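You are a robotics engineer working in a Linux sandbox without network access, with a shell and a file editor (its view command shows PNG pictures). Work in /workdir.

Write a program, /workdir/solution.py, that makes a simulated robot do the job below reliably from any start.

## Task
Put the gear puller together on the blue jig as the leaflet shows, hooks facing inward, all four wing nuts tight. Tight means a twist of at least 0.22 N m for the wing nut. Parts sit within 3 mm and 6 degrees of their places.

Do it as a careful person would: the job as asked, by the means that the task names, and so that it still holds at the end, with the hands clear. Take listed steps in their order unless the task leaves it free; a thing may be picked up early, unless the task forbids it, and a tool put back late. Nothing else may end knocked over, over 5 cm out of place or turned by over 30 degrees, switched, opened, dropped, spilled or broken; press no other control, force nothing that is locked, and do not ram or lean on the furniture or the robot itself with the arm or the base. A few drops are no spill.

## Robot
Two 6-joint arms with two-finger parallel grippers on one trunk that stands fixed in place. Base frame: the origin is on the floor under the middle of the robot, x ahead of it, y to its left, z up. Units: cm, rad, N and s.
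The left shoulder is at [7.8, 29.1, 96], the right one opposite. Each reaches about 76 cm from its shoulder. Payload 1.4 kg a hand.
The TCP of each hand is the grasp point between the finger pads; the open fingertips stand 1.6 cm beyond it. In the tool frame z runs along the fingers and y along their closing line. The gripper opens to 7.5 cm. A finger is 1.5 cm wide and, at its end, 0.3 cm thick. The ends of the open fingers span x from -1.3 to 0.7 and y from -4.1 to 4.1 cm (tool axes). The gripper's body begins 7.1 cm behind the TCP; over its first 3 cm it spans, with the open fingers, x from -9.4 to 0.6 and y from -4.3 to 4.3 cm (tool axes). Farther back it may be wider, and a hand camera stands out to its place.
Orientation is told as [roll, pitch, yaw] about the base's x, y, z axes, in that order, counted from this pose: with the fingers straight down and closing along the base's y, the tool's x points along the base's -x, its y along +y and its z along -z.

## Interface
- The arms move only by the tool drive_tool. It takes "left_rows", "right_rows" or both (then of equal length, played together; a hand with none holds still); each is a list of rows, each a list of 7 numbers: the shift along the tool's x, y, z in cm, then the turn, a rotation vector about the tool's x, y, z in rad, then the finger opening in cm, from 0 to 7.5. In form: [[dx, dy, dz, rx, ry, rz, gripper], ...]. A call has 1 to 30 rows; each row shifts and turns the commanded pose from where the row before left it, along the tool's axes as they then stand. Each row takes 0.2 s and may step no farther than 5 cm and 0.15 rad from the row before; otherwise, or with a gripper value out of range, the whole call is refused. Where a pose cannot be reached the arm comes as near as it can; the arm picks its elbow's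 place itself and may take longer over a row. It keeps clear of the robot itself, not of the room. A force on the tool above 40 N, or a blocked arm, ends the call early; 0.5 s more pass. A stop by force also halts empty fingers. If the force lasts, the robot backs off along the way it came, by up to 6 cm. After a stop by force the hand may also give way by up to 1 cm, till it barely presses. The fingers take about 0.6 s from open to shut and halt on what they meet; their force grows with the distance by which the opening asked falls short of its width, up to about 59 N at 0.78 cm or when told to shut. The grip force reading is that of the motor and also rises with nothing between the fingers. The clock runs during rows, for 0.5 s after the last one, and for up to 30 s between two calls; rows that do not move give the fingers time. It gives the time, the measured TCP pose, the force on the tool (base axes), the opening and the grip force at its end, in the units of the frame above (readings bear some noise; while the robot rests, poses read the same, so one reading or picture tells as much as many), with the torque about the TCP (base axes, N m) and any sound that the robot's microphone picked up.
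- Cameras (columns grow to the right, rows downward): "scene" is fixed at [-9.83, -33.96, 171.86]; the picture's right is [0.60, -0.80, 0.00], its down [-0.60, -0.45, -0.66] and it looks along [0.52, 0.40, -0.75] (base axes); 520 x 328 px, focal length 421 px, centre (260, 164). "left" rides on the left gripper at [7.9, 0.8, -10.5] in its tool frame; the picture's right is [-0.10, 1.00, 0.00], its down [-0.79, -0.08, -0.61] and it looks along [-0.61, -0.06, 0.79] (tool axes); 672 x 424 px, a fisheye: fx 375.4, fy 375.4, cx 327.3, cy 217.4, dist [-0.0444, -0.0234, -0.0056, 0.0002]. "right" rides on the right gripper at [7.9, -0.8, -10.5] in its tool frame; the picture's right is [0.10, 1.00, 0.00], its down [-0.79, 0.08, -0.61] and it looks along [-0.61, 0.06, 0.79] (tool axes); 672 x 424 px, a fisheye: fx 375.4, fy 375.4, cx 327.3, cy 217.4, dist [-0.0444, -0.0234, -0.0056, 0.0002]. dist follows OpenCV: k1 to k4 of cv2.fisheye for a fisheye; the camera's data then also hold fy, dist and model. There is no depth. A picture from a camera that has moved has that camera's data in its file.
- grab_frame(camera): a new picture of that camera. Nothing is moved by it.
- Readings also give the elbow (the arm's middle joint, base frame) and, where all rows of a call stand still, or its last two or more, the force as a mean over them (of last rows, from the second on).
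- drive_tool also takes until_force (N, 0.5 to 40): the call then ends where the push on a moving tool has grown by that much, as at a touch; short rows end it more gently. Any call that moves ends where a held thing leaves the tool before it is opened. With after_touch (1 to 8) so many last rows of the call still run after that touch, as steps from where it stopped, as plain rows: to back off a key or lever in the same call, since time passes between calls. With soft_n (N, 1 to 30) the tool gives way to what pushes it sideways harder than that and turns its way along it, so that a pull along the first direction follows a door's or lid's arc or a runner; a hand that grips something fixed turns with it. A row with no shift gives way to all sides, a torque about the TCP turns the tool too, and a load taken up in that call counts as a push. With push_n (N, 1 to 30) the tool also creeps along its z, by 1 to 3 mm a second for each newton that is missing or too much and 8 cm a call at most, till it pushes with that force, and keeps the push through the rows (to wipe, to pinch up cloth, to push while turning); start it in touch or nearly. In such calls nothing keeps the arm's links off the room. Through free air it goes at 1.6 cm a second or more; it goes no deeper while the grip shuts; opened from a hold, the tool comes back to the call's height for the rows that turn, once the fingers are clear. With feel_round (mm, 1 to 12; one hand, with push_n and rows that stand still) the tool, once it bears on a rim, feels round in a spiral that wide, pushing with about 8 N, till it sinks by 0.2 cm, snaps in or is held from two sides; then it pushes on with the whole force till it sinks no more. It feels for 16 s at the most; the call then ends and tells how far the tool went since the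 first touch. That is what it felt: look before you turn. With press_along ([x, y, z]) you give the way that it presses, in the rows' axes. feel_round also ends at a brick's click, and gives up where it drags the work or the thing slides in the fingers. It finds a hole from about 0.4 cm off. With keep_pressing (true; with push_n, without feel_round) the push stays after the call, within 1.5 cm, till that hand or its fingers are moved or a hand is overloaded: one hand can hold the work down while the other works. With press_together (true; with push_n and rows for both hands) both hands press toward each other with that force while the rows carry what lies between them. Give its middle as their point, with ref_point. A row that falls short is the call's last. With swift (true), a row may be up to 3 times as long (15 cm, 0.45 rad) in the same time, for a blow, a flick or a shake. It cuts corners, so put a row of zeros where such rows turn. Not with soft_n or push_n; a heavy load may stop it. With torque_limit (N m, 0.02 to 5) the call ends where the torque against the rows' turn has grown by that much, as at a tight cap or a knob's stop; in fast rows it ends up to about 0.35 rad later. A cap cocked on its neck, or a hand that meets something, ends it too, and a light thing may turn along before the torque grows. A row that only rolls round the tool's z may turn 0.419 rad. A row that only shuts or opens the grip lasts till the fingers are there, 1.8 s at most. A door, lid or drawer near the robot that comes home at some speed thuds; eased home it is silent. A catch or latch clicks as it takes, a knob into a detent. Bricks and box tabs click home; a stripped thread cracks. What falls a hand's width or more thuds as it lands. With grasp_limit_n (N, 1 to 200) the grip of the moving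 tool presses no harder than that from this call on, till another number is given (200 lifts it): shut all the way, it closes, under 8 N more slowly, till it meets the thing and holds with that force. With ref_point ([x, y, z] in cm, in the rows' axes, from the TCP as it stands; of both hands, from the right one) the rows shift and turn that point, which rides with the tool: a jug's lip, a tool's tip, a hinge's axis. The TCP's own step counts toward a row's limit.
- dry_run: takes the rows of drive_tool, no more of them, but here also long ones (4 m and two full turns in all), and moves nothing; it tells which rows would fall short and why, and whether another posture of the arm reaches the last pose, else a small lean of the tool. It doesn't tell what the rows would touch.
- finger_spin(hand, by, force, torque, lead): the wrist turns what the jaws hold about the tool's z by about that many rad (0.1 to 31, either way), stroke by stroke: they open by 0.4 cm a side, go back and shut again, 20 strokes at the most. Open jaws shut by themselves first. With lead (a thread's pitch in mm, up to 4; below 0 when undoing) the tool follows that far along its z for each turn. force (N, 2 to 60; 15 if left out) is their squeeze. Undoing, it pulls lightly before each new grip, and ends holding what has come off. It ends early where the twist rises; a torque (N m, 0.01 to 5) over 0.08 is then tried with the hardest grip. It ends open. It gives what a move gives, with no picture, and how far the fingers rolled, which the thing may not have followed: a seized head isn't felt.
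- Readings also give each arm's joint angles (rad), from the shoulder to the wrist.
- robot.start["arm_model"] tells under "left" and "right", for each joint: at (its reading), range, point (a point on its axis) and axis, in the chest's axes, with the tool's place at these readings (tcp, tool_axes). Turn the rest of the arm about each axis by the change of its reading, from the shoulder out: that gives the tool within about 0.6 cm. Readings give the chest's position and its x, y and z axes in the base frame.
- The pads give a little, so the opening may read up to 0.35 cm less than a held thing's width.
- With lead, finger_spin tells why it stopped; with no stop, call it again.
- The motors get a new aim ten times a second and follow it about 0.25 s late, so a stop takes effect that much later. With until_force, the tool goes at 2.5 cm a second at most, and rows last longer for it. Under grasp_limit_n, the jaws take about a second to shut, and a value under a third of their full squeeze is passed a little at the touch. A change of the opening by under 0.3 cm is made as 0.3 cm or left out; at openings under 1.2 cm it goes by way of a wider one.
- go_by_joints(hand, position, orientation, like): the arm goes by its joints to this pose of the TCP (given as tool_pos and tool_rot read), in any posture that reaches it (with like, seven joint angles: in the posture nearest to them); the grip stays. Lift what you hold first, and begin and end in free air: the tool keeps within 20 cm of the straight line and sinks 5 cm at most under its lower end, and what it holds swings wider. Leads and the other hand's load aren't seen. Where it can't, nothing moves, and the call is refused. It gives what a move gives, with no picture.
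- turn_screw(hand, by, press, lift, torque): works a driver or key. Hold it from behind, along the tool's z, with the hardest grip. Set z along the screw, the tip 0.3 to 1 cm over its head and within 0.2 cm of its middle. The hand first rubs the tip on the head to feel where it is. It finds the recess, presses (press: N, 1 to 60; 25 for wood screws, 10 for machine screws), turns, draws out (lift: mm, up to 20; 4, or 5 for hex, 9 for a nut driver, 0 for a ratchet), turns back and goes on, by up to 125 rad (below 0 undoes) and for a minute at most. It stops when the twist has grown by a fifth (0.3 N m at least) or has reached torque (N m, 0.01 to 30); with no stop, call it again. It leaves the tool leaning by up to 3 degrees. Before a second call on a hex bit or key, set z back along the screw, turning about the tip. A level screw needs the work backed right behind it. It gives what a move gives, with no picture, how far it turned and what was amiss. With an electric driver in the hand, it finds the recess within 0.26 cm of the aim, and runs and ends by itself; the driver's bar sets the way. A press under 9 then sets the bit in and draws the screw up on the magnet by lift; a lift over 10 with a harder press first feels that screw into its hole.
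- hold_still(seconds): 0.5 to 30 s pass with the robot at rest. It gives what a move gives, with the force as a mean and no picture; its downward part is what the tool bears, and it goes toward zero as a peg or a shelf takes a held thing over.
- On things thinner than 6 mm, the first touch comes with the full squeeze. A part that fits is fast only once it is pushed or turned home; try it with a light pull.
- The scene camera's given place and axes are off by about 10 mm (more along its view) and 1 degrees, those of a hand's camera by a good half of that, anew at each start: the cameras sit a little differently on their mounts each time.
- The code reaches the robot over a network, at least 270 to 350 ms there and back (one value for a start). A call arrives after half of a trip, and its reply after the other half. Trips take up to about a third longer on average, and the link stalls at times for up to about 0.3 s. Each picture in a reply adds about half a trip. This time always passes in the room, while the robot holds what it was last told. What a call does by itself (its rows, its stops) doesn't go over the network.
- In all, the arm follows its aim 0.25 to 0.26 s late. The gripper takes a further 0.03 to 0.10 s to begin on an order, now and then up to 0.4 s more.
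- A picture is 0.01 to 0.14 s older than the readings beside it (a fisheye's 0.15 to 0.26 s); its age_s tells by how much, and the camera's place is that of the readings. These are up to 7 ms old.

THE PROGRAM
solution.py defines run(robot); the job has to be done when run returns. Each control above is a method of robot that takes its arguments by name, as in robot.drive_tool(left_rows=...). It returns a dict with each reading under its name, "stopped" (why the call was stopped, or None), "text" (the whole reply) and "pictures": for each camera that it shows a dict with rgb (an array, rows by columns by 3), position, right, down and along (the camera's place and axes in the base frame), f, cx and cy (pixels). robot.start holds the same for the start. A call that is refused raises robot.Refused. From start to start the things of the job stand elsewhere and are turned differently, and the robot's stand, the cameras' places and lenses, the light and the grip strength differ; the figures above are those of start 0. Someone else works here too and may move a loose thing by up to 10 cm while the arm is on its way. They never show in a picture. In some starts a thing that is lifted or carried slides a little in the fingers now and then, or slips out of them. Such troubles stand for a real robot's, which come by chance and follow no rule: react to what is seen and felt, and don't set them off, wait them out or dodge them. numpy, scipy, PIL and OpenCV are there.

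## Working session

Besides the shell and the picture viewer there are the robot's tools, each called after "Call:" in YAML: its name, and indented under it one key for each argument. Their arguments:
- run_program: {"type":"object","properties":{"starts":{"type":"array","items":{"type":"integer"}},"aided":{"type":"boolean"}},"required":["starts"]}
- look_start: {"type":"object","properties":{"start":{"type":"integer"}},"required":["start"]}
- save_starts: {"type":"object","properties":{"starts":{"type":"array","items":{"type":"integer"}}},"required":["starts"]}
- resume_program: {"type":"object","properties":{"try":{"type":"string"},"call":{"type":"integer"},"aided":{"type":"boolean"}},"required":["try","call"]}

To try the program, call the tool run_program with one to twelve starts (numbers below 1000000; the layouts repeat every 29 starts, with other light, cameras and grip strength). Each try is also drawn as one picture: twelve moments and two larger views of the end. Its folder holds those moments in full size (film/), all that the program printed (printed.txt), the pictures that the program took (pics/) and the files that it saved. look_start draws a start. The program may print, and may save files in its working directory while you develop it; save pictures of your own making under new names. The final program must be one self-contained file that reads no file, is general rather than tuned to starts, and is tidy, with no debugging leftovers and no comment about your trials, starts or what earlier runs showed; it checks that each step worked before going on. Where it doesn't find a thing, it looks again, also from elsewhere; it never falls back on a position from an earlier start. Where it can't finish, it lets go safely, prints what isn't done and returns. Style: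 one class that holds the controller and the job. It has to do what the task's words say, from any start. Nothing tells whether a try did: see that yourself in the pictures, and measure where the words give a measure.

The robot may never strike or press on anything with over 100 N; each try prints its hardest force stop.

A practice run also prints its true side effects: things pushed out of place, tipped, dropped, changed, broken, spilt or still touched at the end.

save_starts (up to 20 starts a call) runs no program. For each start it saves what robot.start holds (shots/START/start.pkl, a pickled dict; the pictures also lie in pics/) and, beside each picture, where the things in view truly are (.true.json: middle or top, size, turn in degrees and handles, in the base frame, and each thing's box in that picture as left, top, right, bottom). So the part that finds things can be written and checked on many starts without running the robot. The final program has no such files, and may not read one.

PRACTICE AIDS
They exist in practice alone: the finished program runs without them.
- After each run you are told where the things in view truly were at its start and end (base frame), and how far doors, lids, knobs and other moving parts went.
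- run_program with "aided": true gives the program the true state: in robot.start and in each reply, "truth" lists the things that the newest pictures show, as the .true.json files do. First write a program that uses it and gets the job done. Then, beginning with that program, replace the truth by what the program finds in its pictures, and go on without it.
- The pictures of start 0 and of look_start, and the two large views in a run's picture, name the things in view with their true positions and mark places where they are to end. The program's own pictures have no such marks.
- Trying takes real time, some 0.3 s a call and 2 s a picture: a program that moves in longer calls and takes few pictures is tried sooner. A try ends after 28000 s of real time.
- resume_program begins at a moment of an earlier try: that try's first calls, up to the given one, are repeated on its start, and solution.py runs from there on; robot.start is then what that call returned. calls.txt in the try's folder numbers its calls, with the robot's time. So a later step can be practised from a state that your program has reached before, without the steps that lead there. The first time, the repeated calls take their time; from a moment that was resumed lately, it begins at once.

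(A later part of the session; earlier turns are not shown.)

```bash
cd /workdir; cat src/e_see.py src/f_plan.py src/g_job.py src/h_place.py src/i_nut.py
```

```text
    # ------------------------------------------------------------ finding the things

    def best_views(self, views, point, count):
        """The nearest views that show a point, from different sides."""
        chosen = []
        around = point + np.vstack([np.eye(3), -np.eye(3)]) * 1.2
        shown = [sample(view.usable, pixels_of(view, around), cv2.INTER_NEAREST).mean() for view in views]
        for k in np.argsort([np.linalg.norm(view.pose[:3, 3] - point) + 60 * (1 - part) for view, part in zip(views, shown)]):
            sight = unit(views[k].pose[:3, 3] - point)
            if shown[k] > 0.3 and len(chosen) < count and all(sight @ unit(view.pose[:3, 3] - point) < 0.99 for view in chosen):
                chosen.append(views[k])
        return chosen

    def chart(self, views):
        """Finds the table's top, the leaflet and the boards."""
        top = floor_plan(views, TABLE + 0.3, lambda rgb: (tint(rgb) < -0.14) | (tint(rgb) > 0.35)) > 0.5
        labels = ndimage.label(cv2.morphologyEx((top | inside(self.jig.pose, JIG_SIZE)).astype(np.uint8), cv2.MORPH_OPEN, disc(3)))[0]
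        top = ndimage.binary_fill_holes(labels == labels[cell_of(self.jig.pose[:3, 3])])
        self.top = cv2.morphologyEx(top.astype(np.uint8), cv2.MORPH_CLOSE, disc(12))
        edge = (np.roll(self.top, 3, 0) > np.roll(self.top, -3, 0)) & inside(self.jig.pose @ frame(20 * X), (22, 80))
        foot = best_patch(edge, (2.4, 42), TABLE)[0]
        self.boxes[2:] = [(foot @ frame(axes=turn(0.3 * Y)) @ frame((4, 0, 13)), np.array([4, 21.5, 15]))]
        self.top = cv2.erode(self.top, disc(2)) * ~inside(foot @ frame(10 * X), (21, 43.5))
        pale = floor_plan(views, BOARD, paleness)
        wood = (self.top > 0) & ~inside(self.jig.pose, np.add(JIG_SIZE, 1))
        pale = np.clip((pale - np.median(pale[wood])) / 0.06, -0.5, 1.5) * wood
        found = []
        for _ in BOARDS:
            start = best_patch(pale, BOARD_SIZE, BOARD)[0]
            pale[inside(start, BOARD_SIZE)] = 0
            near = self.best_views(views, start[:3, 3], 5)
            fits = {kind: max((settle(near, shape, start @ spin, start, np.array([0.6, 0.6, 0.1, 0.003, 0.003, 0.03]), (), (9, 7, 5, 4, 3, 2.5))
                               for spin in spins(2)), key=lambda fit: fit.match) for kind, shape in BOARDS.items()}
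            found.append(fits)
        found.sort(key=lambda fits: fits['board'].match - fits['rack'].match)
        self.fixtures[1:] = [Item(kind=kind, shape=shape, pose=fits[kind].pose) for (kind, shape), fits in zip(BOARDS.items(), found)]
        self.note('boards', [[round(fit.match, 2) for fit in fits.values()] for fits in found])
        self.heights = np.full(CELLS.shape[:2], TABLE)
        for fixture in self.fixtures:
            size, height = (JIG_SIZE, PLATE) if fixture is self.jig else (BOARD_SIZE, BOARD)
            self.boxes.append((fixture.pose @ frame(-Z), np.r_[size, 2] / 2))
            self.heights[inside(fixture.pose, size)] = height
            points = carry(level(*fixture.pose[:2, 3], height, heading(fixture.pose)), fixture.shape.cloud)
            np.maximum.at(self.heights, cell_of(points), points[:, 2])

    def strangeness(self, view):
        """How surely each pixel shows something that lies on the table, and how much it counts."""
        shade = cv2.GaussianBlur(tint(view.rgb), (0, 0), 0.6)
        pixels = np.moveaxis(np.indices(shade.shape)[::-1], 0, -1)
        low = ground(view, pixels, TABLE)
        high = low + (view.pose[:3, 3] - low) * (PLATE - TABLE) / (view.pose[2, 3] - TABLE)
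        plate = inside(self.jig.pose, np.add(JIG_SIZE, -0.5), high)
        wood = (self.top[cell_of(low)] > 0) & ~inside(self.jig.pose, np.add(JIG_SIZE, 0.6), high) & ~inside(self.jig.pose, np.add(JIG_SIZE, 0.6), low)
        weight = view.usable * (plate | wood)
        plain = wood & (view.usable > 0) & (shade < -0.15) & (shade > -0.75)
        filled = np.where(plain, shade, np.median(shade[plain]) if plain.any() else -0.35)
        usual = cv2.medianBlur(np.uint8(-250 * filled), 51) / -250
        value = np.maximum(np.where(plate, (0.42 - shade) / 0.2, (shade - usual - 0.05) / 0.1), (-0.8 - shade) / 0.2)
        verdict = np.dstack([np.clip(value, 0, 1), weight]).astype(np.float32)
        paint(verdict, view, carry(self.boxes[2][0], list(product((-4.3, 6), (-21.6, -7, 7, 21.6), (-13, 0, 15)))), (0, 0), 2)
        for thing in [self.jig] + self.parts:
            self.explain(view, verdict, thing)
        return verdict

    def explain(self, view, verdict, thing):
        if thing.pose is not None:
            for part in thing.shape.prisms[thing is self.jig:]:
                paint(verdict, view, carry(thing.pose, part.corners), (0, 0), 2)

    def guesses(self, kind, seed, views, verdicts):
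        """The poses in which a part, resting at a seed point, best fills what is strange there, and how far each may lean."""
        shape, chance, count = KINDS[kind].shape, np.random.default_rng(0), 120
        size = np.ptp(shape.cloud, axis=0).max()
        step, corner = 0.15 + size / 60, np.r_[seed - 0.8 * size - 0.5, TABLE]
        grid = np.moveaxis(np.indices(np.ceil(np.array([1.6 * size + 1, 1.6 * size + 1, 6]) / step).astype(int)), 0, -1)
        volume = gather(views, verdicts, grid * step + corner, 0.15)
        points = thin(shape.cloud, 0.35 + size / 25)
        middle, floor, found = points.mean(0), ndimage.minimum_filter(self.heights, 2), []
        uneven = np.ptp(self.heights[np.linalg.norm(CELLS - seed, axis=-1) < 0.6 * size]) > 0.3
        for rest, sway in product(KINDS[kind].rests, [KINDS[kind].sway] if kind == 'yoke' else [0, KINDS[kind].sway][:1 + uneven]):
            states = np.c_[np.tile(seed, (12, 1)), np.arange(12) * np.pi / 6, np.zeros((12, 2))]
            noise = np.array([0, 0, 0.2, sway, sway * min(1, 6 / size)])
            for shrink in (1, 1, 0.6, 0.4, 0.25, 0.15):
                tried = (states[:, None] + chance.normal(size=(12, count, 5)) * noise * shrink * (np.arange(count) > 0)[:, None]).reshape(-1, 5)
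                axes = Rotation.from_euler('ZYX', tried[:, 2:]).as_matrix() @ rest
                world = (points - middle) @ axes.transpose(0, 2, 1)
                if not noise[0]:
                    tried[:, :2] -= world[np.arange(len(tried)), chance.integers(len(points), size=len(tried)), :2]
                    noise[:2] = 0.25 + size / 25
                world[..., :2] += tried[:, None, :2]
                rise = np.max(floor[cell_of(world)] - world[..., 2], 1)
                world[..., 2] += rise[:, None]
                fill = ndimage.map_coordinates(volume, np.moveaxis((world - corner) / step, -1, 0), order=1).mean(1)
                best = np.arange(12) * count + fill.reshape(12, count).argmax(1)
                states = tried[best]
            poses = []
            for k in best[np.argsort(-fill[best])]:
                pose = frame((*tried[k, :2], rise[k]), axes[k]) @ frame(-middle)
                if len(poses) < 2 and all(likeness(kind, pose, other) > 0.08 * size for other in poses):
                    poses.append(pose)
                    found.append((fill[k], pose, sway))
        least = max(0.75 * max(fill for fill, _, _ in found), 0.4 if size > 6 else 0.3)
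        return [(pose, sway) for fill, pose, sway in found if fill > least]

    def silhouette(self, views, verdicts, shape, pose):
        """The share of a shape's silhouettes that is strange, and that part's mean area less the rest's."""
        strange, whole, shown = 0, 1e-6, 1e-6
        for view, verdict in zip(views, verdicts):
            mask = np.zeros(view.usable.shape, np.uint8)
            for part in shape.prisms:
                paint(mask, view, carry(pose, part.corners), 1)
            value, weight = verdict[cv2.erode(mask, np.ones((2, 2), np.uint8)) > 0].T
            area = (np.linalg.norm(view.pose[:3, 3] - pose[:3, 3]) / view.lens.f) ** 2
            strange, whole, shown = strange + value @ weight * area, whole + weight.sum() * area, shown + weight.sum() / max(len(weight), 1)
        return strange / whole, (strange - 0.5 * (whole - strange)) / shown

    def identify(self, kinds, seed, views, verdicts):
        """The part that best accounts for something strange at a seed point."""
        def some(point, count):
            chosen = self.best_views(views, point, count)
            return chosen, [verdicts[views.index(view)] for view in chosen]

        wide, fits = some(np.r_[seed, self.heights[cell_of(seed)] + 1], 7), []
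        for kind in kinds if len(wide[0]) > 1 else ():
            shape = KINDS[kind].shape
            for pose, sway in self.guesses(kind, seed, *wide):
                pivot, lean = frame(carry(pose, KINDS[kind].middle)), 0.01 + 0.5 * sway
                near = some(pivot[:3, 3], 4)
                fit = settle(near[0], shape, pose, pivot, np.array([0.3, 0.3, 0.1 + lean, lean, lean, 0.3]), self.others(wide[0][0], None),
                             (8, 6, 5, 4, 3, 2.5, 2.5) if shape.radius > 5 else (4, 3, 3, 2.5, 2.5))
                share, area = self.silhouette(*near, shape, fit.pose)
                fits.append(Item(kind=kind, shape=shape, pose=fit.pose, sway=sway, merit=fit.match * min(share + 0.25, 1),
                                 rank=fit.match * max(area, 0) ** 0.7 * (0.9 if sway else 1), match=fit.match, share=share, area=area))
        fits.sort(key=lambda fit: -fit.rank)
        self.note('identify', seed.round(1), ['%s%s t%d m%.2f s%.2f a%.1f r%.2f' % (fit.kind, '*' * (fit.sway > 0), np.degrees(np.arccos(fit.pose[2, 2])), fit.match, fit.share, fit.area, fit.rank) for fit in fits[:4]])
        return fits[0] if fits else None

    def missing(self, kind):
        return KINDS[kind].count - sum(part.kind == kind for part in self.parts)

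    def find_parts(self, views):
        """Finds the parts that are not yet known: on the rack, then anywhere, the big ones first."""
        def add(found):
            self.parts.append(Item(kind=found.kind, shape=KINDS[found.kind].shape, pose=found.pose, sway=found.sway, grip=None, seat=None, merit=found.merit))
            for view, verdict in zip(views, verdicts):
                self.explain(view, verdict, self.parts[-1])

        verdicts = [self.strangeness(view) for view in views]
        for kind, slot in SLOTS:
            pose = self.fixtures[1].pose @ slot
            if self.missing(kind) and all(np.linalg.norm(part.pose[:3, 3] - pose[:3, 3]) > 1.5 for part in self.parts):
                fit = settle(self.best_views(views, pose[:3, 3], 4), KINDS[kind].shape, pose, pose, np.array([0.2, 0.2, 0.05, 0.01, 0.01, 0.03]),
                             self.others(views[0], None), (4, 3, 2.5))
                self.note('slot', kind, fit.match)
                if fit.match > 0.45:
                    add(Item(kind=kind, pose=fit.pose, sway=0, merit=fit.match))
        for kinds, area in ((['yoke'], 6), (['jaw', 'link'], 9), (['bolt', 'nut', 'washer'], 0.6)):
            if not any(map(self.missing, kinds)):
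                continue
            if kinds == ['yoke']:
                plan = floor_plan(views, TABLE + 2.5, lambda rgb: tint(rgb) < -0.9) * self.top
            else:
                plan = np.max([gather(views, verdicts, np.dstack([CELLS, self.heights + rise]), 0.15) for rise in (0.4, 1.2)], 0)
            plan = cv2.GaussianBlur(plan, (0, 0), area ** 0.5)
            peaks, fits = np.argwhere((plan == ndimage.maximum_filter(plan, 5)) & (plan > 0.25)), []
            for peak in peaks[np.argsort(-plan[tuple(peaks.T)])][:24]:
                seed = CELLS[tuple(peak)]
                if all(np.linalg.norm(carry(fit.pose, fit.shape.cloud)[:, :2] - seed, axis=1).min() > 0.9 for fit in fits):
                    fit = self.identify([kind for kind in kinds if self.missing(kind)], seed, views, verdicts)
                    fits += [fit] if fit and fit.merit > 0.3 else []
            for fit in sorted(fits, key=lambda fit: -fit.merit):
                middle = carry(fit.pose, KINDS[fit.kind].middle)
                if self.missing(fit.kind) and all(np.linalg.norm(carry(part.pose, part.shape.cloud) - middle, axis=1).min() > 0.7 for part in self.parts):
                    add(fit)

    # ------------------------------------------------------------ choosing a grip

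    def grips(self, part, leans):
        """The ways to hold a part, cheapest first: the tool's pose in the part's axes."""
        kind, found = KINDS[part.kind], []
        for pinch, tilt, lean, (rank, depth) in product(kind.pinches, np.radians(range(-180, 180, 5)), leans, enumerate(kind.depths)):
            axes = turn(X * lean) @ turn(-Y * tilt) @ DOWN
            if (part.pose[:3, :3] @ pinch.pose[:3, :3] @ axes)[2, 2] < -0.5:
                pad = ((FRONT + np.interp(depth, FINGER[:, 0], FINGER[:, 1])) / 2, 0, depth)
                found.append(Item(tool=pinch.pose @ frame(axes=axes) @ frame(-np.array(pad)), pinch=pinch, width=pinch.width,
                                  cost=pinch.cost + 0.6 * rank + 12 * abs(lean)))
        return found

    def strain(self, arm, pose, lift):
        """What a stance costs that has to be reached from straight above, or None where it can't be."""
        joints = solve(arm, pose, 0.1)
        if joints is None or solve(arm, frame(Z * lift) @ pose, 0.06) is None:
            return None
        tilt = np.arcsin(np.clip(-pose[2, 0], -1, 1))
        return 4 * (tilt - 0.1) ** 2 + 0.1 * joints[5] ** 2 + 3 * max(0.6 - abs(joints[2] - STRAIGHT), 0)

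    def room(self, pose, cloud, width, opening, low=0.0):
        """What the want of room for the hand costs, or None where it doesn't fit."""
        surfaces, things = self.clearance(pose, cloud, width, opening)
        balls = hand_balls(opening)[8:]
        if surfaces < low or things < 0.02:
            return None
        return 6 * max(0.45 - things, 0)

    def plan(self, part, goals, lift, leans=(0.0,), arms=None):
        """The best arm and grip to take a part from where it lies to one of the goals."""
        cloud, found = self.surroundings([part]), []
        for grip, arm in product(self.grips(part, leans), arms or self.arms):
            start = self.strain(arm, part.pose @ grip.tool, 1.5)
            for goal in goals if start is not None else ():
                pose = goal @ grip.tool
                end = self.strain(arm, pose, lift + 0.8) if pose[2, 2] < -0.5 else None
                if end is not None:
                    found.append(Item(arm=arm, grip=grip, goal=goal, cost=grip.cost + 0.5 * start + end))
        best, taking = None, {}
        for plan in sorted(found, key=lambda plan: plan.cost):
            grip = plan.grip
            if best and plan.cost >= best.cost:
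                break
            if grip not in taking:
                own = hand_gap(carry(inverse(grip.tool), part.shape.cloud), grip.width + 0.3, grip.width + 0.3).min()
                taking[grip] = self.room(part.pose @ grip.tool, cloud, grip.width, grip.width + 1.0) if own > -0.02 else None
            if taking[grip] is None:
                continue
            for plan.release in np.arange(0, max(lift - 0.45, 0.01), 0.2):
                giving = self.room(frame(Z * plan.release) @ plan.goal @ grip.tool, cloud, grip.width, grip.width + 0.8)
                if giving == 0:
                    break
            if giving is not None:
                plan.cost += taking[grip] + giving + 0.3 * plan.release
                best = plan if best is None or plan.cost < best.cost else best
        return best

    # ------------------------------------------------------------ taking

    def neighbours(self, view, part, pose):
        """The things that may hide a part."""
        things = [(other.shape, self.pose_in(view, other)) for other in self.fixtures + self.parts if other is not part]
        return [(shape, at) for shape, at in things if np.linalg.norm(at[:2, 3] - pose[:2, 3]) < shape.radius + part.shape.radius + 5]

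    def refit(self, view, part, spread, reach=0, turns=(0,)):
        """Fits a lying part to a view, starting from where it is thought to be."""
        others, fits = self.neighbours(view, part, part.pose), []
        pivot = frame(carry(part.pose, KINDS[part.kind].middle))
        for angle in turns:
            pose = pivot @ level(0, 0, 0, angle) @ inverse(pivot) @ part.pose
            for shift in [shift for _, shift in slide(view, [(part.shape, pose)], reach, others, 3)] if reach else [np.eye(4)]:
                shift = frame(ground(view, pixels_of(view, pivot[:3, 3] + shift[:3, 3]), pivot[2, 3]) - pivot[:3, 3])
                fit = settle(view, [(part.shape, shift @ pose)], shift @ pivot, np.array(spread), others)
                fit.pose = fit.motion @ shift @ pose
                fits.append(fit)
        return max(fits, key=lambda fit: fit.match, default=Item(match=0.0))

    def held_fit(self, view, part, spread=(0.15, 0.05, 0.15, 0.03, 0.08, 0.05)):
        """Fits the part in the fingers to a view."""
        whole = Item(**{**vars(view), 'usable': view.whole})
        fit = settle(whole, [(part.shape, view.tool @ part.grip)], view.tool @ frame(Z), np.array(spread), view.fingers)
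        fit.grip = inverse(view.tool) @ fit.motion @ view.tool @ part.grip
        return fit

    def take(self, part, plan):
        arm, grip = plan.arm, plan.grip
        opening = grip.width + 1.6
        pose = part.pose @ grip.tool
        self.travel(arm, solve(arm, frame(Z) @ pose @ frame(-4.5 * Z), 0.02), opening)
        view = self.look(arm)
        wobble = 0.2 if part.kind == 'yoke' else 0.01
        fit = self.refit(view, part, (0.3, 0.3, 0.15, wobble, wobble, 0.1), 50, (0, -0.15, 0.15))
        self.note('refit', part.kind, round(fit.match, 2), gap(part.pose, fit.pose))
        part.pose = fit.pose
        pose = part.pose @ grip.tool
        self.line(arm, pose @ frame(-3 * Z))
        self.reach(arm, pose @ frame(-3 * Z), within=(0.15, 0.15, 0.4, 0.03, 0.03, 0.03), tries=2)
        self.line(arm, pose)
        self.note('reach', self.reach(arm, pose, within=(0.12, 0.12, 0.12, 0.03, 0.03, 0.03)), gap(pose, self.tool(arm)))
        self.set_grip(arm, 0, 12 if part.kind == 'washer' else 200)
        off = gap(pose, self.tool(arm))
        self.note('shut', self.opening(arm), self.now[arm.name + '_finger_force'], off)
        part.grip = inverse(grip.tool @ nudge(off * (1, 0, 1, 0, 1, 0)))
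        arm.held = part
        here = self.tool(arm)
        self.line(arm, frame(1.5 * Z) @ here, pace=0.7, rest=0)
        self.line(arm, frame(2.5 * Z) @ here @ frame(-2 * Z))
        fit = self.held_fit(self.look(arm), part)
        self.note('held', round(fit.match, 2), gap(part.grip, fit.grip), self.opening(arm))
        part.grip = fit.grip

    # ------------------------------------------------------------ placing

    def miss(self, arm, goal):
        """How far the held part is from a pose: shift and turn in the base's axes."""
        pose = self.tool(arm) @ arm.held.grip
        return np.r_[pose[:3, 3] - goal[:3, 3], rotvec(pose[:3, :3] @ goal[:3, :3].T)]

    def bearing(self, arm, joints, point, push):
        """The aim at which a point on the tool bears down with a force, but for friction."""
        return self.slack(arm, joints) - jacobian(arm, joints, point)[2] * push / 100 / STIFFNESS

    def tap(self, arm, pose, push=3.0, lift=0.25):
        """Lifts the held part a little, aims it with the wrist and lowers it onto a pose with the shoulder."""
        stance, shoulder, used = self.stance(arm), np.eye(6)[1], [1, 3, 4, 5]
        slope = jacobian(arm, stance, pose[:3, 3])
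        step = np.zeros(6)
        step[used] = np.linalg.solve(slope[[0, 1, 2, 5]][:, used], -self.miss(arm, pose)[[0, 1, 2, 5]])
        friction, rest = self.friction(arm, stance), self.slack(arm, stance + step)
        pull = friction * np.clip(step / 0.002, -1, 1) * (0, 0, 0, 1, 1, 1)
        raised = rest + shoulder * (lift / slope[2, 1] - friction[1])
        down = self.bearing(arm, stance + step, pose[:3, 3], push) + shoulder * friction[1]
        self.drive(arm, [raised - step * (1 - shoulder)] * 2 + [raised + pull] * 2
                   + [(rest + shoulder * friction[1] + down + pull) / 2, down, down])

    def shake(self, arm, count, width=0.02):
        """Offsets of the aim that circle the wrist just beyond its friction, and end in the middle."""
        angles = np.arange(count) * np.pi / 3
        ways = np.c_[np.zeros((count, 3)), np.cos(angles), np.sin(angles), np.sin(0.75 * angles)]
        return np.vstack([ways * (arm.friction + width), np.zeros(6)])

    def sink(self, arm, depth, push=4.0, width=0.015):
        """Slides the held part straight down, shaking it so that it doesn't jam."""
        tool, stance = self.tool(arm), self.stance(arm)
        count = int(np.clip(depth / 0.25, 6, 18))
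        stops = [solve(arm, frame(-Z * depth * min((k + 1) / (count - 2), 1)) @ tool, 0.0) for k in range(count + 1)]
        if any(stop is None for stop in stops):
            raise Failed('a pose is out of reach')
        point = (tool @ arm.held.grip)[:3, 3]
        pull = self.friction(arm, stance) * np.sign(stops[-1] - stance) * (0, 1, 1, 0, 0, 0)
        self.drive(arm, [self.bearing(arm, stop, point, push) + pull for stop in stops] + self.shake(arm, count, width))

    def sight(self, arm, seat):
        """Looks at the held part and the jig together; gives the seat's pose as this view has it."""
        view, part = self.look(arm), arm.held
        held, jig = self.held_fit(view, part, (0.08, 0.04, 0.08, 0.02, 0.04, 0.04)), self.jig_fit(view, 0.2)
        self.note('sight', held.match, jig and jig.match, gap(part.grip, held.grip), jig and (jig.motion @ seat - seat)[:3, 3])
        part.grip = held.grip
        return jig.motion @ seat if jig else seat

    def insert(self, arm, seat, drop, short=0.0):
        """Finds the hole by tapping, and slides the held part home."""
        part, chance = arm.held, np.random.default_rng(0)
        self.travel(arm, solve(arm, frame(Z * (drop + 3)) @ seat @ inverse(part.grip), 0.02))
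        goal = seat
        for attempt in range(24):
            if attempt % 4 == 0:
                self.line(arm, frame(Z * (drop + 0.8)) @ goal @ inverse(part.grip))
                goal = self.sight(arm, seat)
                self.reach(arm, frame(Z * (drop + 0.35)) @ goal @ inverse(part.grip), part.grip[:3, 3], (0.15, 0.15, 0.2, 0.015, 0.015, 0.02), 3)
                self.note('aimed', self.miss(arm, goal))
            self.tap(arm, frame(np.r_[chance.normal(0, min(0.015 * attempt, 0.12), 2), drop]) @ goal)
            self.note('tap', self.miss(arm, goal))
            if self.miss(arm, goal)[2] > drop - 0.35:
                self.drive(arm, arm.aim + self.shake(arm, 9))
                self.note('shaken', self.miss(arm, goal))
            if self.miss(arm, goal)[2] < drop - 0.35:
                for _ in range(3):
                    self.sink(arm, max(self.miss(arm, goal)[2] - short, 0))
                    self.note('sunk', self.miss(arm, goal))
                    if self.miss(arm, goal)[2] < short + 0.2:
                        return True
                return False
        return False

    def release(self, arm, opening):
        part, arm.held = arm.held, None
        part.pose = self.tool(arm) @ part.grip
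        self.set_grip(arm, opening)
        self.line(arm, frame(Z * 3) @ self.tool(arm), learn=False)

    # ------------------------------------------------------------ screwing

    def twist(self, arm, angle, push=4.0, step=0.12, **options):
        """Turns the held nut clockwise about the upright through its middle, bearing down on it."""
        tool, stance = self.tool(arm), self.stance(arm)
        middle, count = (tool @ arm.held.grip)[:3, 3], int(abs(angle) / step) + 1
        stops = [solve(arm, level(*middle - Z * PITCH * part / (2 * np.pi), -part) @ frame(-middle) @ tool, 0.01)
                 for part in angle * np.arange(1, count + 1) / count]
        stops = [stop for stop in stops if stop is not None]
        ways = np.clip(np.diff(stops, axis=0, prepend=[stance]) / 0.003, -1, 1)
        ways[:, 1] = np.maximum(ways[:, 1], 0) + 0.3 * np.minimum(ways[:, 1], 0)
        aims = [self.bearing(arm, stop, middle, push) + self.friction(arm, stop) * way for stop, way in zip(stops, ways)]
        return self.drive(arm, aims + aims[-1:], **options)

    def find_nut(self, view, part, seat):
        """Fits a nut on its bolt to a view: it can only be turned and stand higher or lower."""
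        jig = self.jig_fit(view, 0.2)
        seat = jig.motion @ seat if jig else seat
        others, fits = self.neighbours(view, part, seat), []
        for yaw, rise in product(np.arange(12) * np.pi / 12, (0.1, 0.4, 0.7)):
            pose = seat @ level(0, 0, rise, yaw)
            fit = settle(view, [(part.shape, pose)], pose, np.array([0.05, 0.05, 0.2, 0.01, 0.01, 0.15]), others)
            fit.pose, fit.seat = fit.motion @ pose, seat
            fits.append(fit)
        return max(fits, key=lambda fit: fit.match)
```

```bash
cd /workdir; cat dev/hooks.py dev/aid.py dev/e10.py dev/data.py dev/det.py dev/steps.py dev/fake.py dev/lib.py dev/show.py dev/zoom.py
```

```text
import pickle, time
np.set_printoptions(precision=2, suppress=True, linewidth=200)
class Spy:
    def __init__(s, robot):
        s.r=robot; s.start=robot.start; s.Refused=robot.Refused; s.log=[]; s.n=0; s.job=None; s.last=robot.start
    def __getattr__(s, name):
        f=getattr(s.r,name)
        def call(**k):
            r=f(**k); s.n+=1; s.last=r
            if r.get('stopped') or any('out of reach' in key for key in r): say('!!',s.n,name,r.get('stopped'),[r[t] for t in r if 'out of reach' in t])
            snd=[l for l in r['text'].split('\n') if 'sound' in l or 'hear' in l or 'micro' in l]
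            if snd: say('!! sound',s.n,snd)
            return r
        return call
import builtins,sys,traceback
def say(*a):
    with open('log.txt','a') as f: builtins.print(*a,file=f)
def fmt(x):
    if isinstance(x,np.ndarray) and x.shape==(6,): return '[%5.1f %5.1f %5.1f |%5.1f %5.1f %5.1f]'%(*x[:3]*10,*np.degrees(x[3:]))
    if isinstance(x,np.ndarray) and x.shape==(3,): return '[%5.1f %5.1f %5.1f]'%(*x*10,)
    if isinstance(x,float): return '%.2f'%x
    return str(x)
class Dev(Assembler):
    def note(s,*a):
        say(s.robot.n,*map(fmt,a))
        if s.log and s.log[-1]['kind']=='pic' and 'tag' not in s.log[-1]: s.log[-1]['tag']=a[0]
    def __init__(s, robot):
        spy=Spy(robot); super().__init__(spy); s.log=[]; s.t0=time.time()
    def look(s, arm, *a, **k):
        v=super().look(arm,*a,**k); r=s.robot.last; pic=dict(r['pictures'][arm.name])
        pic['rgb']=cv2.imencode('.png',pic['rgb'])[1]
        v.n=s.robot.n
        s.log.append(dict(kind='pic',n=s.robot.n,h=arm.name,pic=pic,truth=r.get('truth'),t=s.now['time_s'],q=v.joints,aim=arm.aim.copy(),op=v.opening,pose=v.pose.copy(),error=arm.error.copy()))
        return v
    def drive(s, arm, aims, *a, **k):
        q0=s.joints(arm); ok=super().drive(arm,aims,*a,**k)
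        s.log.append(dict(kind='move',n=s.robot.n,h=arm.name,q0=q0,aim=arm.aim.copy(),q=s.joints(arm),t=s.now['time_s'],F=s.now[arm.name+'_ft_force'],M=s.now[arm.name+'_moment'],op=s.opening(arm),ff=s.now[arm.name+'_finger_force']))
        return ok
    def save(s):
        st={k:v for k,v in s.robot.start.items()}
        pickle.dump(dict(start=st,log=s.log),open('log.pkl','wb'))

def truth_pose(t):
    c=np.array(t['centre']); yw=np.radians(t['yaw']); n=t['name']
    if n=='link bolt': return 'bolt',(level(*c,yw)@frame(axes=turn(X*np.radians(t['tilt']))))@frame(-2*Z)
    if n=='wing nut': return 'nut',(level(*c,yw)@frame(axes=turn(X*np.radians(t['tilt']))))@frame(-1.1*Z)
    if n=='puller link': return 'link',level(*c,yw)@frame(-.23*Z)
    if n=='brass washer': return 'washer',level(*c,yw)@frame(-.12*Z)
    if n=='puller jaw': return 'jaw',level(*c,yw)@frame(axes=turn(X*np.pi*(t['tilt']>90)))@frame((.635,4.845,0))
    if n=='puller yoke': return 'yoke',level(*c,yw)@frame(axes=turn(X*0.07))@frame((0,2.95,0))
    return None,None
def add_truth(j,T):
    for t in T or ():
        k,p=truth_pose(t)
        if k and not any(q.kind==k and np.linalg.norm(q.pose[:3,3]-p[:3,3])<1.5 for q in j.parts) and sum(q.kind==k for q in j.parts)<dict(jaw=2,yoke=1).get(k,4):
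            j.parts.append(Item(kind=k,shape=KINDS[k].shape,pose=p,grip=None,placed=False))
def setup(j,T):
    add_truth(j,T)
    links=[t for t in T if t['name']=='puller link']; link=max(links,key=lambda t:t['centre'][1]); c=link['centre']
    j.jig.pose=level(c[0]-6.3,c[1]+23.3,75)
    b=level(c[0],c[1],BOARD,np.radians(link['yaw']))@frame((-9.4,-8.7,0))
    j.fixtures.append(Item(kind='rack',shape=board_shape([(.88,22,x,0) for x in (7.2,11.6,-6.2)],.78),pose=b))
    j.boxes+=[(b@frame(-Z),np.array([15.5,12,1])),(j.jig.pose@frame(-Z),np.array([10.6,14.5,1])),(j.jig.pose@frame((19,-4,-1),turn(Y*.3))@frame((2,0,14)),np.array([2,24,14]))]
    for p in j.parts:
        if p.kind=='jaw' and p.pose[2,2]<0:
            b=frame(p.pose[:3,3]*(1,1,0)+Z*BOARD,p.pose[:3,:3]@FLIP[:3,:3])@frame((10.7,-5,0)); j.boxes.append((b@frame(-Z),np.array([15.5,12,1])))
            j.fixtures.append(Item(kind='board',shape=board_shape([(1.7,1.7,4,4.5),(1.7,1.7,12.8,4.4),(1.7,1.7,8.4,-5.5)],1.3),pose=b))
def dump(j,name):
    d=dict(arms=[{k:v for k,v in vars(a).items() if k!='held'} for a in j.arms],held=[j.parts.index(a.held) if a.held else None for a in j.arms],
      fixtures=[f.pose for f in j.fixtures],boxes=j.boxes,parts=[{k:v for k,v in vars(p).items() if k!='shape'} for p in j.parts],n=j.robot.n)
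    pickle.dump(d,open(f'state_{name}.pkl','wb')); say('STATE',name,j.robot.n)
def load(robot,path,cls=None):
    """a job as it stood at a dump, for resume_program"""
    d=pickle.load(open(path,'rb')); j=(cls or Dev).__new__(cls or Dev)
    j.robot=Spy(robot); j.robot.n=d['n']; j.now=robot.start; j.log=[]; j.t0=time.time()
    j.arms=[Item(**a,held=None) for a in d['arms']]
    j.jig=Item(kind='jig',shape=jig_shape(),pose=d['fixtures'][0]); j.seats=seats(); j.sightings=[]; j.boxes=d['boxes']
    shapes=[board_shape([(.88,22,x,0) for x in (7.2,11.6,-6.2)],.78),board_shape([(1.7,1.7,4,4.5),(1.7,1.7,12.8,4.4),(1.7,1.7,8.4,-5.5)],1.3)]
    j.fixtures=[j.jig]+[Item(kind='board',shape=s,pose=p) for s,p in zip(shapes,d['fixtures'][1:])]
    j.parts=[Item(**p,shape=KINDS[p['kind']].shape) for p in d['parts']]
    for a,h in zip(j.arms,d['held']): a.held=None if h is None else j.parts[h]
    return j
def run(robot):
    j=Dev(robot)
    try:
        j.find_jig(); say('jig',j.jig.pose[:2,3],heading(j.jig.pose),j.now['time_s'])
        j.boxes.append((j.jig.pose@frame((17,0,-1),turn(Y*.25))@frame((2,0,14)),np.array([2,29,14])))
        for arm in j.arms:
            j.learn_arm(arm); say('learnt',len(j.sightings),j.jig.pose[:2,3],heading(j.jig.pose),j.now['time_s'],time.process_time())
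        j.calibrate(True)
        for arm,ys in ((j.arms[1],(-50,-35,-20,-5)),(j.arms[0],(0,15,30,45))):
            done=[]
            for k,y in enumerate(ys):
                for x in (-17,0,16)[::1 if k%2 else -1]:
                    way=(carry(j.jig.pose,(x,y,0))-arm.foot)*(1,1,0)
                    t=arm.foot*(1,1,0)+unit(way)*np.clip(np.linalg.norm(way),20,56)+Z*PLATE
                    if any(np.linalg.norm(t-d)<8 for d in done): continue
                    q=next(j.viewpoints(arm,t,(30,35,26),(0,),(0.1,-0.1,0.3,-0.3,0.5)),None)
                    if q is None: say('no view',x,y); continue
                    j.travel(arm,q,7.5); j.look(arm); j.log[-1]['tag']='survey'; done.append(t)
        say('done',j.now['time_s'],time.process_time())
    except Exception: say(traceback.format_exc())
    finally:
        j.save(); pickle.dump(([a.error for a in j.arms],j.jig.pose),open('cal.pkl','wb'))
exec(open('/workdir/dev/lib.py').read())
RUNS={int(r.split('start')[1]):r.split('/')[-1] for r in sorted(glob.glob('/workdir/runs/02[345]_*'))}
def survey(s):
    run=RUNS[s]; d=loadrun(run); j=Assembler(Item(start=d['start'])); A={a.name:a for a in j.arms}
    (j.arms[0].error,j.arms[1].error),j.jig.pose=pickle.load(open(f'/workdir/runs/{run}/cal.pkl','rb'))
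    j.note=lambda *a:None
    views=[];T={}
    for e in d['pics']:
        p=dict(e['pic']);p['rgb']=rgb(e); v=j.view_of(A[e['h']],p,e['q'],e['op']); v.raw=p['rgb']; v.tag=e.get('tag'); views.append(v)
        for t in e['truth'] or (): T[(t['name'],tuple(np.round(np.array(t['centre'])/1.0)))]=t
    return j,views,list(T.values())
exec(open('/workdir/dev/data.py').read())
def mosaic(j,V,sc=0.125):
    c=j.jig.pose[:3,3]
    xs,ys=np.arange(c[0]+32,c[0]-28,-sc),np.arange(c[1]+56,c[1]-62,-sc)
    cells=np.stack(np.meshgrid(xs,ys,[75.0],indexing='ij'),-1)[:,:,0]
    im=np.zeros(cells.shape,np.uint8); best=np.full(cells.shape[:2],1e9)
    for v in V:
        at=pixels_of(v,cells); d=np.linalg.norm(cells-v.pose[:3,3],axis=-1)+1e9*(sample(v.usable,at,cv2.INTER_NEAREST)==0)
        d=np.linalg.norm((cells-v.pose[:3,3])[...,:2],axis=-1)+d*0.3
        m=d<best; im[m]=(255*(sample(v.raw,at)[m]/255)**0.75)[:,::-1]; best[m]=d[m]
    px=lambda p:np.round(np.c_[(ys[0]-p[:,1])/sc,(xs[0]-p[:,0])/sc]).astype(int)
    for t in j.fixtures+j.parts:
        col={'bolt':(0,255,0),'nut':(255,0,255),'jaw':(0,255,255),'yoke':(255,255,0)}.get(t.kind,(255,255,255))
        for pr in t.shape.prisms[:1 if t in j.fixtures else 9]:
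            cv2.polylines(im,[cv2.convexHull(px(carry(t.pose,pr.corners)).astype(np.int32))],True,col,1)
    b,h=j.boxes[2]; cv2.polylines(im,[px(carry(b,[(-h[0],-h[1],-13),(-h[0],h[1],-13)])).astype(np.int32)],False,(0,0,255),1)
    return im
NAMES={'link bolt':'bolt','wing nut':'nut','puller link':'link','brass washer':'washer','puller jaw':'jaw','puller yoke':'yoke'}
def run(s,verbose=False):
    j,V,T=survey(s); t=time.time(); notes=[]
    j.note=lambda *a:notes.append(' '.join(map(str,a)))
    for v in V[4:20]:
        f=j.jig_fit(v,0.3)
        if f: j.sightings.append(Item(arm=v.arm,joints=v.joints,camera=inverse(f.pose)@v.pose,doubt=f.doubt+np.diag(np.repeat([0.06,0.002],3)**2)))
    j.sharpen(V); j.chart(V); t1=time.time(); j.find_parts(V); t2=time.time()
    out=f'{s}: t {t1-t:.0f}+{t2-t1:.0f} n{len(j.sightings)} '+notes[0]+' missing '+str({k:j.missing(k) for k in KINDS if j.missing(k)})
    for tr in T:
        k=NAMES.get(tr['name'])
        if k:
            ds=[(np.linalg.norm((carry(p.pose,(p.shape.cloud.min(0)+p.shape.cloud.max(0))/2)-tr['centre'])*(1,1,3)),p) for p in j.parts if p.kind==k]
            d,p=min(ds,key=lambda x:x[0],default=(99,None))
            tilt=p and np.degrees(np.arccos(p.pose[2,2]))
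            if d>4.5 or abs(tilt-tr['tilt'])>8: out+=f"\n   ?? {k} {tr['centre']} t{tr['tilt']} d={d:.1f} tilt={tilt}"
    out+='\n   '+' '.join(f"{k}:"+','.join('%.2f'%p.merit for p in j.parts if p.kind==k) for k in KINDS)
    print(out,flush=True)
    if verbose: print('\n'.join(n for n in notes if n.startswith('ident')))
    cv2.imwrite(f'/workdir/tmp/det{s}.png',mosaic(j,V))
    pickle.dump(dict(errors=[a.error for a in j.arms],fixtures=[f.pose for f in j.fixtures],parts=[(p.kind,p.pose,p.sway) for p in j.parts],boxes=j.boxes,top=j.top,heights=j.heights),open(f'/workdir/tmp/det{s}.pkl','wb'))
    return j,V
if __name__=='__main__':
    cv2.setNumThreads(1)
    for s in sys.argv[1:]: run(int(s),len(sys.argv)<4)
def step(j,k,last):
    seat=j.seats[k]; S=j.jig.pose@seat.pose
    cands=[p for p in j.parts if p.kind==seat.kind and not p.placed]
    if seat.kind=='jaw': cands=[p for p in cands if p.pose[2,2]*S[2,2]>0]
    if seat.kind=='washer': cands=cands[-1:] if k==11 else cands[:1]
    plans=[(j.plan(p,[S@m for m in KINDS[seat.kind].alike[::3 if seat.kind=='washer' else 1]],seat.drop),p) for p in cands]
    plans=[x for x in plans if x[0]]
    if not plans: say('no plan',k); return None
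    plan,part=min(plans,key=lambda x:x[0].cost); arm=plan.arm
    if last is not None and last is not arm: j.park(last)
    say('===',k,seat.kind,arm.name,fmt(plan.cost),'tilt',fmt(np.degrees(np.arcsin(-(plan.goal@plan.grip.tool)[2,0]))),'release',plan.release,'t',j.now['time_s'])
    j.take(part,plan); dump(j,f'h{k}')
    ok=j.insert(arm,plan.goal,seat.drop,0.45*(seat.kind=='washer'))
    if not ok: say('FAILED'); return None
    j.release(arm,plan.grip.width+0.9); part.placed=True; part.pose=plan.goal
    j.look(arm); j.note('after'); add_truth(j,j.robot.last.get('truth')); dump(j,f'p{k}')
    return arm
"""kinematic stand-in to catch python errors: python3 dev/fake.py START"""
import sys,pickle,json,os,numpy as np
sys.path.insert(0,'/workdir'); import solution as S
s=int(sys.argv[1]); st=pickle.load(open(f'/workdir/shots/{s}/start.pkl','rb'))
st['truth']=[t for c in ('scene','left','right') for t in json.load(open(f'/workdir/shots/{s}/pics/000_{c}.true.json'))['things']]
j=S.Dev(S.Item(start=st,Refused=Exception)); S.setup(j,st['truth'])
import time
for seat in j.seats:
    t=time.time(); G=j.jig.pose@seat.pose
    ps=[(j.plan(p,[G@m for m in S.KINDS[seat.kind].alike],seat.drop),p) for p in j.parts if p.kind==seat.kind and not p.placed]
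    print(seat.kind,[pl and (pl.arm.name[0],round(pl.cost,1),int(np.degrees(np.arcsin(-(pl.goal@pl.grip.tool)[2,0]))),round(pl.release,1)) for pl,p in ps],round(time.time()-t,1))
    ok=[x for x in ps if x[0]]
    if ps:
        p=min(ok,key=lambda x:x[0].cost)[1] if ok else ps[0][1]; p.placed=True; p.pose=G
import sys,glob,pickle,time
for f in sorted(glob.glob('/workdir/src/[a-y]_*.py')): _src=globals().get('_src','')+open(f).read()
open('/workdir/tmp/_all.py','w').write(_src); exec(compile(_src,'/workdir/tmp/_all.py','exec')); del _src
sys.path.insert(0,'/workdir/dev')
from mont import mont
np.set_printoptions(precision=3,suppress=True,linewidth=200)
def draw(view,things,others=(),s=2,img=None,col=(0,255,0)):
    im=cv2.resize(np.clip(view.raw[:,:,::-1] if hasattr(view,'raw') else view.rgb[:,:,::-1],0,255).astype(np.uint8),None,fx=s,fy=s,interpolation=cv2.INTER_CUBIC) if img is None else img
    if len(things):
      o=outline(view,things,others)
      for u in pixels_of(view,o.points): 
        x,y=np.round((u+0.5)*s-0.5).astype(int); im[y,x]=col
        if s>=3: im[y:y+2,x:x+2]=col
    return im
def crop(view,im,p,w,h,s):
    u=pixels_of(view,p); x=int(np.clip(u[0]-w/2,0,672-w));y=int(np.clip(u[1]-h/2,0,424-h))
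    return cv2.rotate(im[y*s:(y+h)*s,x*s:(x+w)*s],cv2.ROTATE_180)
def loadrun(run):
    d=pickle.load(open(glob.glob(f'/workdir/runs/{run}/log.pkl')[0],'rb'))
    d['pics']=[e for e in d['log'] if e['kind']=='pic']
    return d
def rgb(e): return cv2.imdecode(e['pic']['rgb'],1)
def viewof(e,pose=None):
    p=dict(e['pic']);p['rgb']=rgb(e); v=make_view(p,e['pose'] if pose is None else pose); v.raw=p['rgb']; v.opening=e['op']; v.joints=e['q']; return v
exec(open('/workdir/dev/lib.py').read())
d=loadrun(sys.argv[1]); L=d['pics']
idx=eval(sys.argv[2]); 
mont([cv2.rotate(rgb(L[i])[:,:,::-1],cv2.ROTATE_180) for i in idx],'/workdir/tmp/a.png',int(sys.argv[3]),float(sys.argv[4]),[f"{i} #{L[i]['n']} {L[i].get('tag','')}" for i in idx])
print(len(L))
exec(open('/workdir/dev/lib.py').read())
d=loadrun(sys.argv[1]); L=d['pics']
idx=eval(sys.argv[2]); w=int(sys.argv[5]) if len(sys.argv)>5 else 200
mont([cv2.rotate(rgb(L[i])[:,:,::-1],cv2.ROTATE_180)[235-w*2//5:235+w*2//5,345-w//2:345+w//2] for i in idx],'/workdir/tmp/a.png',int(sys.argv[3]),float(sys.argv[4]),[f"{i} #{L[i]['n']} {L[i].get('tag','')}" for i in idx])
print(len(L))
```

```bash
cd /workdir; python3 dev/det.py 20; python3 - <<'E'
import cv2
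im=cv2.imread('/workdir/tmp/det20.png'); print(im.shape)
E
```

```text
20: t 3+26 n39 boards [[0.62, 0.63], [0.28, 0.57]] missing {'bolt': 2, 'nut': 1}
   ?? bolt [21.9, 9.7, 76.0] t0 d=23.6 tilt=0.04824419223840106
   ?? bolt [39.6, -24.8, 76.0] t0 d=22.8 tilt=0.03293295960853383
   ?? nut [23.9, -28.4, 75.1] t0 d=46.6 tilt=0.03714755275773264
   bolt:0.65,0.57 link:0.77,0.77,0.80,0.79 washer:0.65,0.57,0.63,0.60 nut:0.72,0.68,0.64 jaw:0.66,0.61 yoke:0.62
identify [54.8 65. ] ['yoke* t13 m0.62 s0.79 a26.8 r5.62', 'yoke* t13 m0.62 s0.79 a26.8 r5.62']
identify [10. 19.] ['jaw t0 m0.09 s0.99 a42.9 r1.30', 'jaw t179 m0.08 s0.98 a41.2 r1.14', 'jaw t179 m0.09 s0.99 a27.6 r0.92', 'jaw t0 m0.09 s0.98 a27.6 r0.91']
identify [10.  31.4] ['jaw t179 m0.11 s0.99 a44.1 r1.51', 'jaw t0 m0.09 s0.99 a42.5 r1.23', 'jaw t179 m0.11 s1.00 a30.5 r1.21', 'jaw t0 m0.08 s0.99 a36.2 r1.02']
identify [10.  26.2] ['jaw t0 m0.12 s0.98 a35.0 r1.43', 'jaw t179 m0.07 s1.00 a32.5 r0.82', 'jaw t0 m0.06 s0.99 a33.9 r0.74', 'jaw t179 m0.06 s0.99 a33.6 r0.73']
identify [11.6 -3. ] ['jaw t179 m0.05 s1.00 a43.8 r0.68', 'jaw t0 m0.05 s0.99 a38.5 r0.61', 'jaw* t165 m0.04 s1.00 a40.2 r0.42', 'jaw t0 m0.03 s1.00 a35.9 r0.42']
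identify [10.  57.8] ['jaw t0 m0.27 s0.95 a37.9 r3.40', 'jaw t179 m0.26 s0.98 a26.5 r2.59', 'jaw t179 m0.11 s0.94 a35.6 r1.30', 'jaw t0 m0.11 s1.00 a24.6 r1.05']
identify [10.  79.8] ['jaw t0 m0.30 s0.99 a41.8 r4.04', 'jaw t179 m0.27 s0.99 a27.6 r2.81', 'jaw t0 m0.13 s1.00 a27.3 r1.27', 'jaw t179 m0.07 s0.98 a41.2 r0.97']
identify [10.  47.8] ['jaw t0 m0.07 s1.00 a40.7 r0.99', 'jaw t179 m0.07 s0.99 a40.1 r0.87', 'jaw t179 m0.07 s1.00 a33.0 r0.80', 'jaw t0 m0.06 s1.00 a31.2 r0.63']
identify [34.4 41.4] ['jaw t0 m0.76 s0.56 a16.9 r5.48', 'jaw* t1 m0.74 s0.56 a16.9 r4.83', 'jaw t179 m0.51 s0.54 a16.3 r3.63', 'jaw* t168 m0.45 s0.53 a15.3 r2.76']
identify [26.4 67.8] ['jaw t179 m0.85 s0.53 a14.5 r5.50', 'jaw* t178 m0.86 s0.53 a14.4 r4.98', 'jaw t0 m0.61 s0.53 a13.7 r3.79', 'jaw* t5 m0.53 s0.53 a13.7 r2.95']
identify [51.2 10.6] []
identify [38.4 22.2] []
identify [31.6 17.4] ['jaw t0 m0.18 s0.17 a-8.2 r0.00', 'jaw* t7 m0.17 s0.20 a-6.7 r0.00', 'jaw* t6 m0.17 s0.12 a-8.3 r0.00', 'jaw t179 m0.16 s0.17 a-8.1 r0.00']
identify [44.  17.4] []
identify [51.2 -5.4] []
identify [ 24.  -28.2] []
identify [ 40.  -24.2] []
identify [21.6 10.2] ['jaw* t162 m0.22 s0.89 a29.4 r2.12', 'jaw* t17 m0.18 s0.95 a33.8 r1.94', 'jaw t179 m0.15 s0.93 a37.4 r1.92', 'jaw* t172 m0.12 s0.88 a32.8 r1.27']
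identify [30.8  3.4] []
identify [30.8 -1.4] []
identify [11.2 19.8] ['bolt t0 m0.11 s0.99 a4.3 r0.32', 'bolt t0 m0.11 s0.99 a4.3 r0.29', 'bolt t96 m0.10 s1.00 a4.5 r0.28', 'nut t122 m0.10 s1.00 a4.0 r0.26']
identify [38.8 22.2] ['nut t0 m0.72 s0.90 a4.0 r1.88', 'nut t0 m0.71 s0.95 a3.8 r1.81', 'nut* t9 m0.60 s0.95 a3.6 r1.33', 'nut* t15 m0.53 s0.90 a3.4 r1.11']
identify [10.  13.4] ['nut t122 m0.11 s0.99 a4.1 r0.31', 'bolt t96 m0.10 s0.98 a4.2 r0.28', 'bolt t96 m0.10 s0.97 a3.8 r0.25', 'nut t0 m0.10 s0.96 a3.7 r0.25']
identify [10.  16.6] ['bolt t0 m0.13 s0.99 a4.3 r0.36', 'bolt t0 m0.11 s0.99 a4.4 r0.31', 'bolt t96 m0.10 s0.99 a3.8 r0.26', 'nut t0 m0.08 s1.00 a5.0 r0.25']
identify [12.  15.8] ['bolt t96 m0.11 s0.98 a4.3 r0.29', 'bolt t0 m0.10 s0.95 a4.0 r0.28', 'bolt t0 m0.10 s0.98 a4.1 r0.26', 'nut t0 m0.10 s0.99 a3.9 r0.25']
identify [11.2 14.6] ['bolt t96 m0.11 s0.97 a3.7 r0.28', 'nut t122 m0.11 s0.97 a3.8 r0.27', 'nut t0 m0.10 s0.98 a4.3 r0.26', 'bolt t0 m0.10 s0.97 a4.1 r0.26']
identify [11.6 23. ] ['bolt t96 m0.16 s0.96 a3.9 r0.40', 'nut t0 m0.13 s0.96 a5.0 r0.39', 'bolt t0 m0.12 s0.97 a4.3 r0.32', 'bolt t0 m0.11 s0.97 a4.2 r0.31']
identify [10.8 21.4] ['bolt t0 m0.11 s0.98 a4.3 r0.31', 'bolt t0 m0.11 s0.99 a4.3 r0.30', 'nut t0 m0.10 s0.99 a3.9 r0.26', 'nut t0 m0.09 s1.00 a4.6 r0.26']
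identify [12.  26.6] ['bolt t96 m0.17 s0.95 a3.9 r0.43', 'bolt t96 m0.15 s0.95 a4.5 r0.43', 'bolt t0 m0.14 s0.91 a4.1 r0.39', 'bolt t0 m0.12 s0.91 a4.1 r0.32']
identify [31.6 17.4] ['nut t0 m0.68 s0.90 a4.0 r1.79', 'nut t0 m0.68 s0.90 a4.0 r1.78', 'nut* t2 m0.67 s0.91 a4.0 r1.61', 'nut* t15 m0.51 s0.86 a3.7 r1.14']
identify [12.4 21.4] ['bolt t0 m0.11 s0.98 a4.3 r0.32', 'nut t122 m0.11 s0.99 a4.5 r0.31', 'bolt t0 m0.10 s0.99 a4.3 r0.29', 'nut t0 m0.09 s0.99 a4.8 r0.28']
identify [11.6 32.2] ['bolt t96 m0.27 s0.94 a3.7 r0.69', 'bolt t96 m0.26 s0.95 a3.5 r0.62', 'nut t0 m0.16 s0.92 a4.7 r0.48', 'nut t0 m0.18 s0.91 a3.5 r0.43']
identify [12.  30.6] ['bolt t96 m0.28 s0.93 a3.7 r0.71', 'bolt t96 m0.25 s0.94 a4.0 r0.66', 'nut t0 m0.17 s0.92 a4.8 r0.49', 'nut t122 m0.19 s0.94 a3.5 r0.47']
identify [10.  31.8] ['nut t0 m0.16 s0.92 a4.8 r0.49', 'nut t0 m0.18 s0.91 a3.6 r0.43', 'bolt t0 m0.13 s0.90 a4.1 r0.36', 'bolt t0 m0.13 s0.90 a4.0 r0.34']
identify [12.8 -1.8] ['nut t0 m0.06 s1.00 a5.2 r0.20', 'bolt t96 m0.06 s1.00 a4.5 r0.18', 'bolt t0 m0.06 s1.00 a4.1 r0.17', 'bolt t0 m0.06 s1.00 a4.1 r0.16']
identify [10.4 11.4] ['bolt t96 m0.10 s0.98 a4.3 r0.27', 'nut t122 m0.10 s0.97 a4.1 r0.26', 'nut t0 m0.09 s0.97 a4.3 r0.26', 'nut t122 m0.08 s0.98 a4.2 r0.22']
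identify [50.4 11. ] ['nut t0 m0.64 s0.90 a4.5 r1.83', 'nut t0 m0.63 s0.90 a4.5 r1.82', 'nut t122 m0.38 s0.82 a3.2 r0.87', 'bolt t96 m0.35 s0.78 a2.9 r0.72']
identify [11.6 33.8] ['bolt t96 m0.27 s0.94 a3.4 r0.64', 'nut t0 m0.16 s0.92 a4.7 r0.48', 'nut t122 m0.18 s0.94 a3.5 r0.43', 'nut t0 m0.18 s0.91 a3.5 r0.42']
identify [10. 77.] ['bolt t0 m0.09 s1.00 a4.4 r0.25', 'nut t122 m0.08 s0.99 a4.0 r0.22', 'nut t0 m0.08 s1.00 a3.6 r0.19', 'bolt t0 m0.05 s1.00 a4.3 r0.15']
identify [44.  17.8] ['bolt t0 m0.65 s0.94 a4.0 r1.73', 'bolt t0 m0.62 s0.93 a3.8 r1.57', 'bolt* t2 m0.59 s0.91 a3.6 r1.30', 'bolt* t4 m0.54 s0.92 a3.7 r1.22']
identify [10.4 65.8] ['bolt t96 m0.22 s0.97 a3.8 r0.57', 'bolt t96 m0.10 s1.00 a4.4 r0.29', 'bolt t0 m0.09 s1.00 a4.3 r0.25', 'nut t0 m0.08 s1.00 a3.9 r0.20']
identify [10.4 70.6] ['bolt t96 m0.21 s0.97 a3.7 r0.52', 'bolt t96 m0.21 s0.97 a3.7 r0.52', 'nut t0 m0.13 s0.98 a4.8 r0.39', 'nut t0 m0.13 s1.00 a4.6 r0.37']
identify [50.8 -5.4] ['bolt t0 m0.57 s0.91 a3.9 r1.46', 'bolt t0 m0.55 s0.91 a3.9 r1.43', 'bolt* t2 m0.57 s0.92 a3.9 r1.32', 'bolt* t4 m0.54 s0.92 a3.8 r1.25']
identify [10.4 68.6] ['bolt t96 m0.16 s1.00 a4.1 r0.43', 'bolt t96 m0.10 s1.00 a4.4 r0.29', 'bolt t0 m0.09 s1.00 a4.3 r0.26', 'nut t122 m0.06 s1.00 a4.6 r0.16']
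(480, 944, 3)
```

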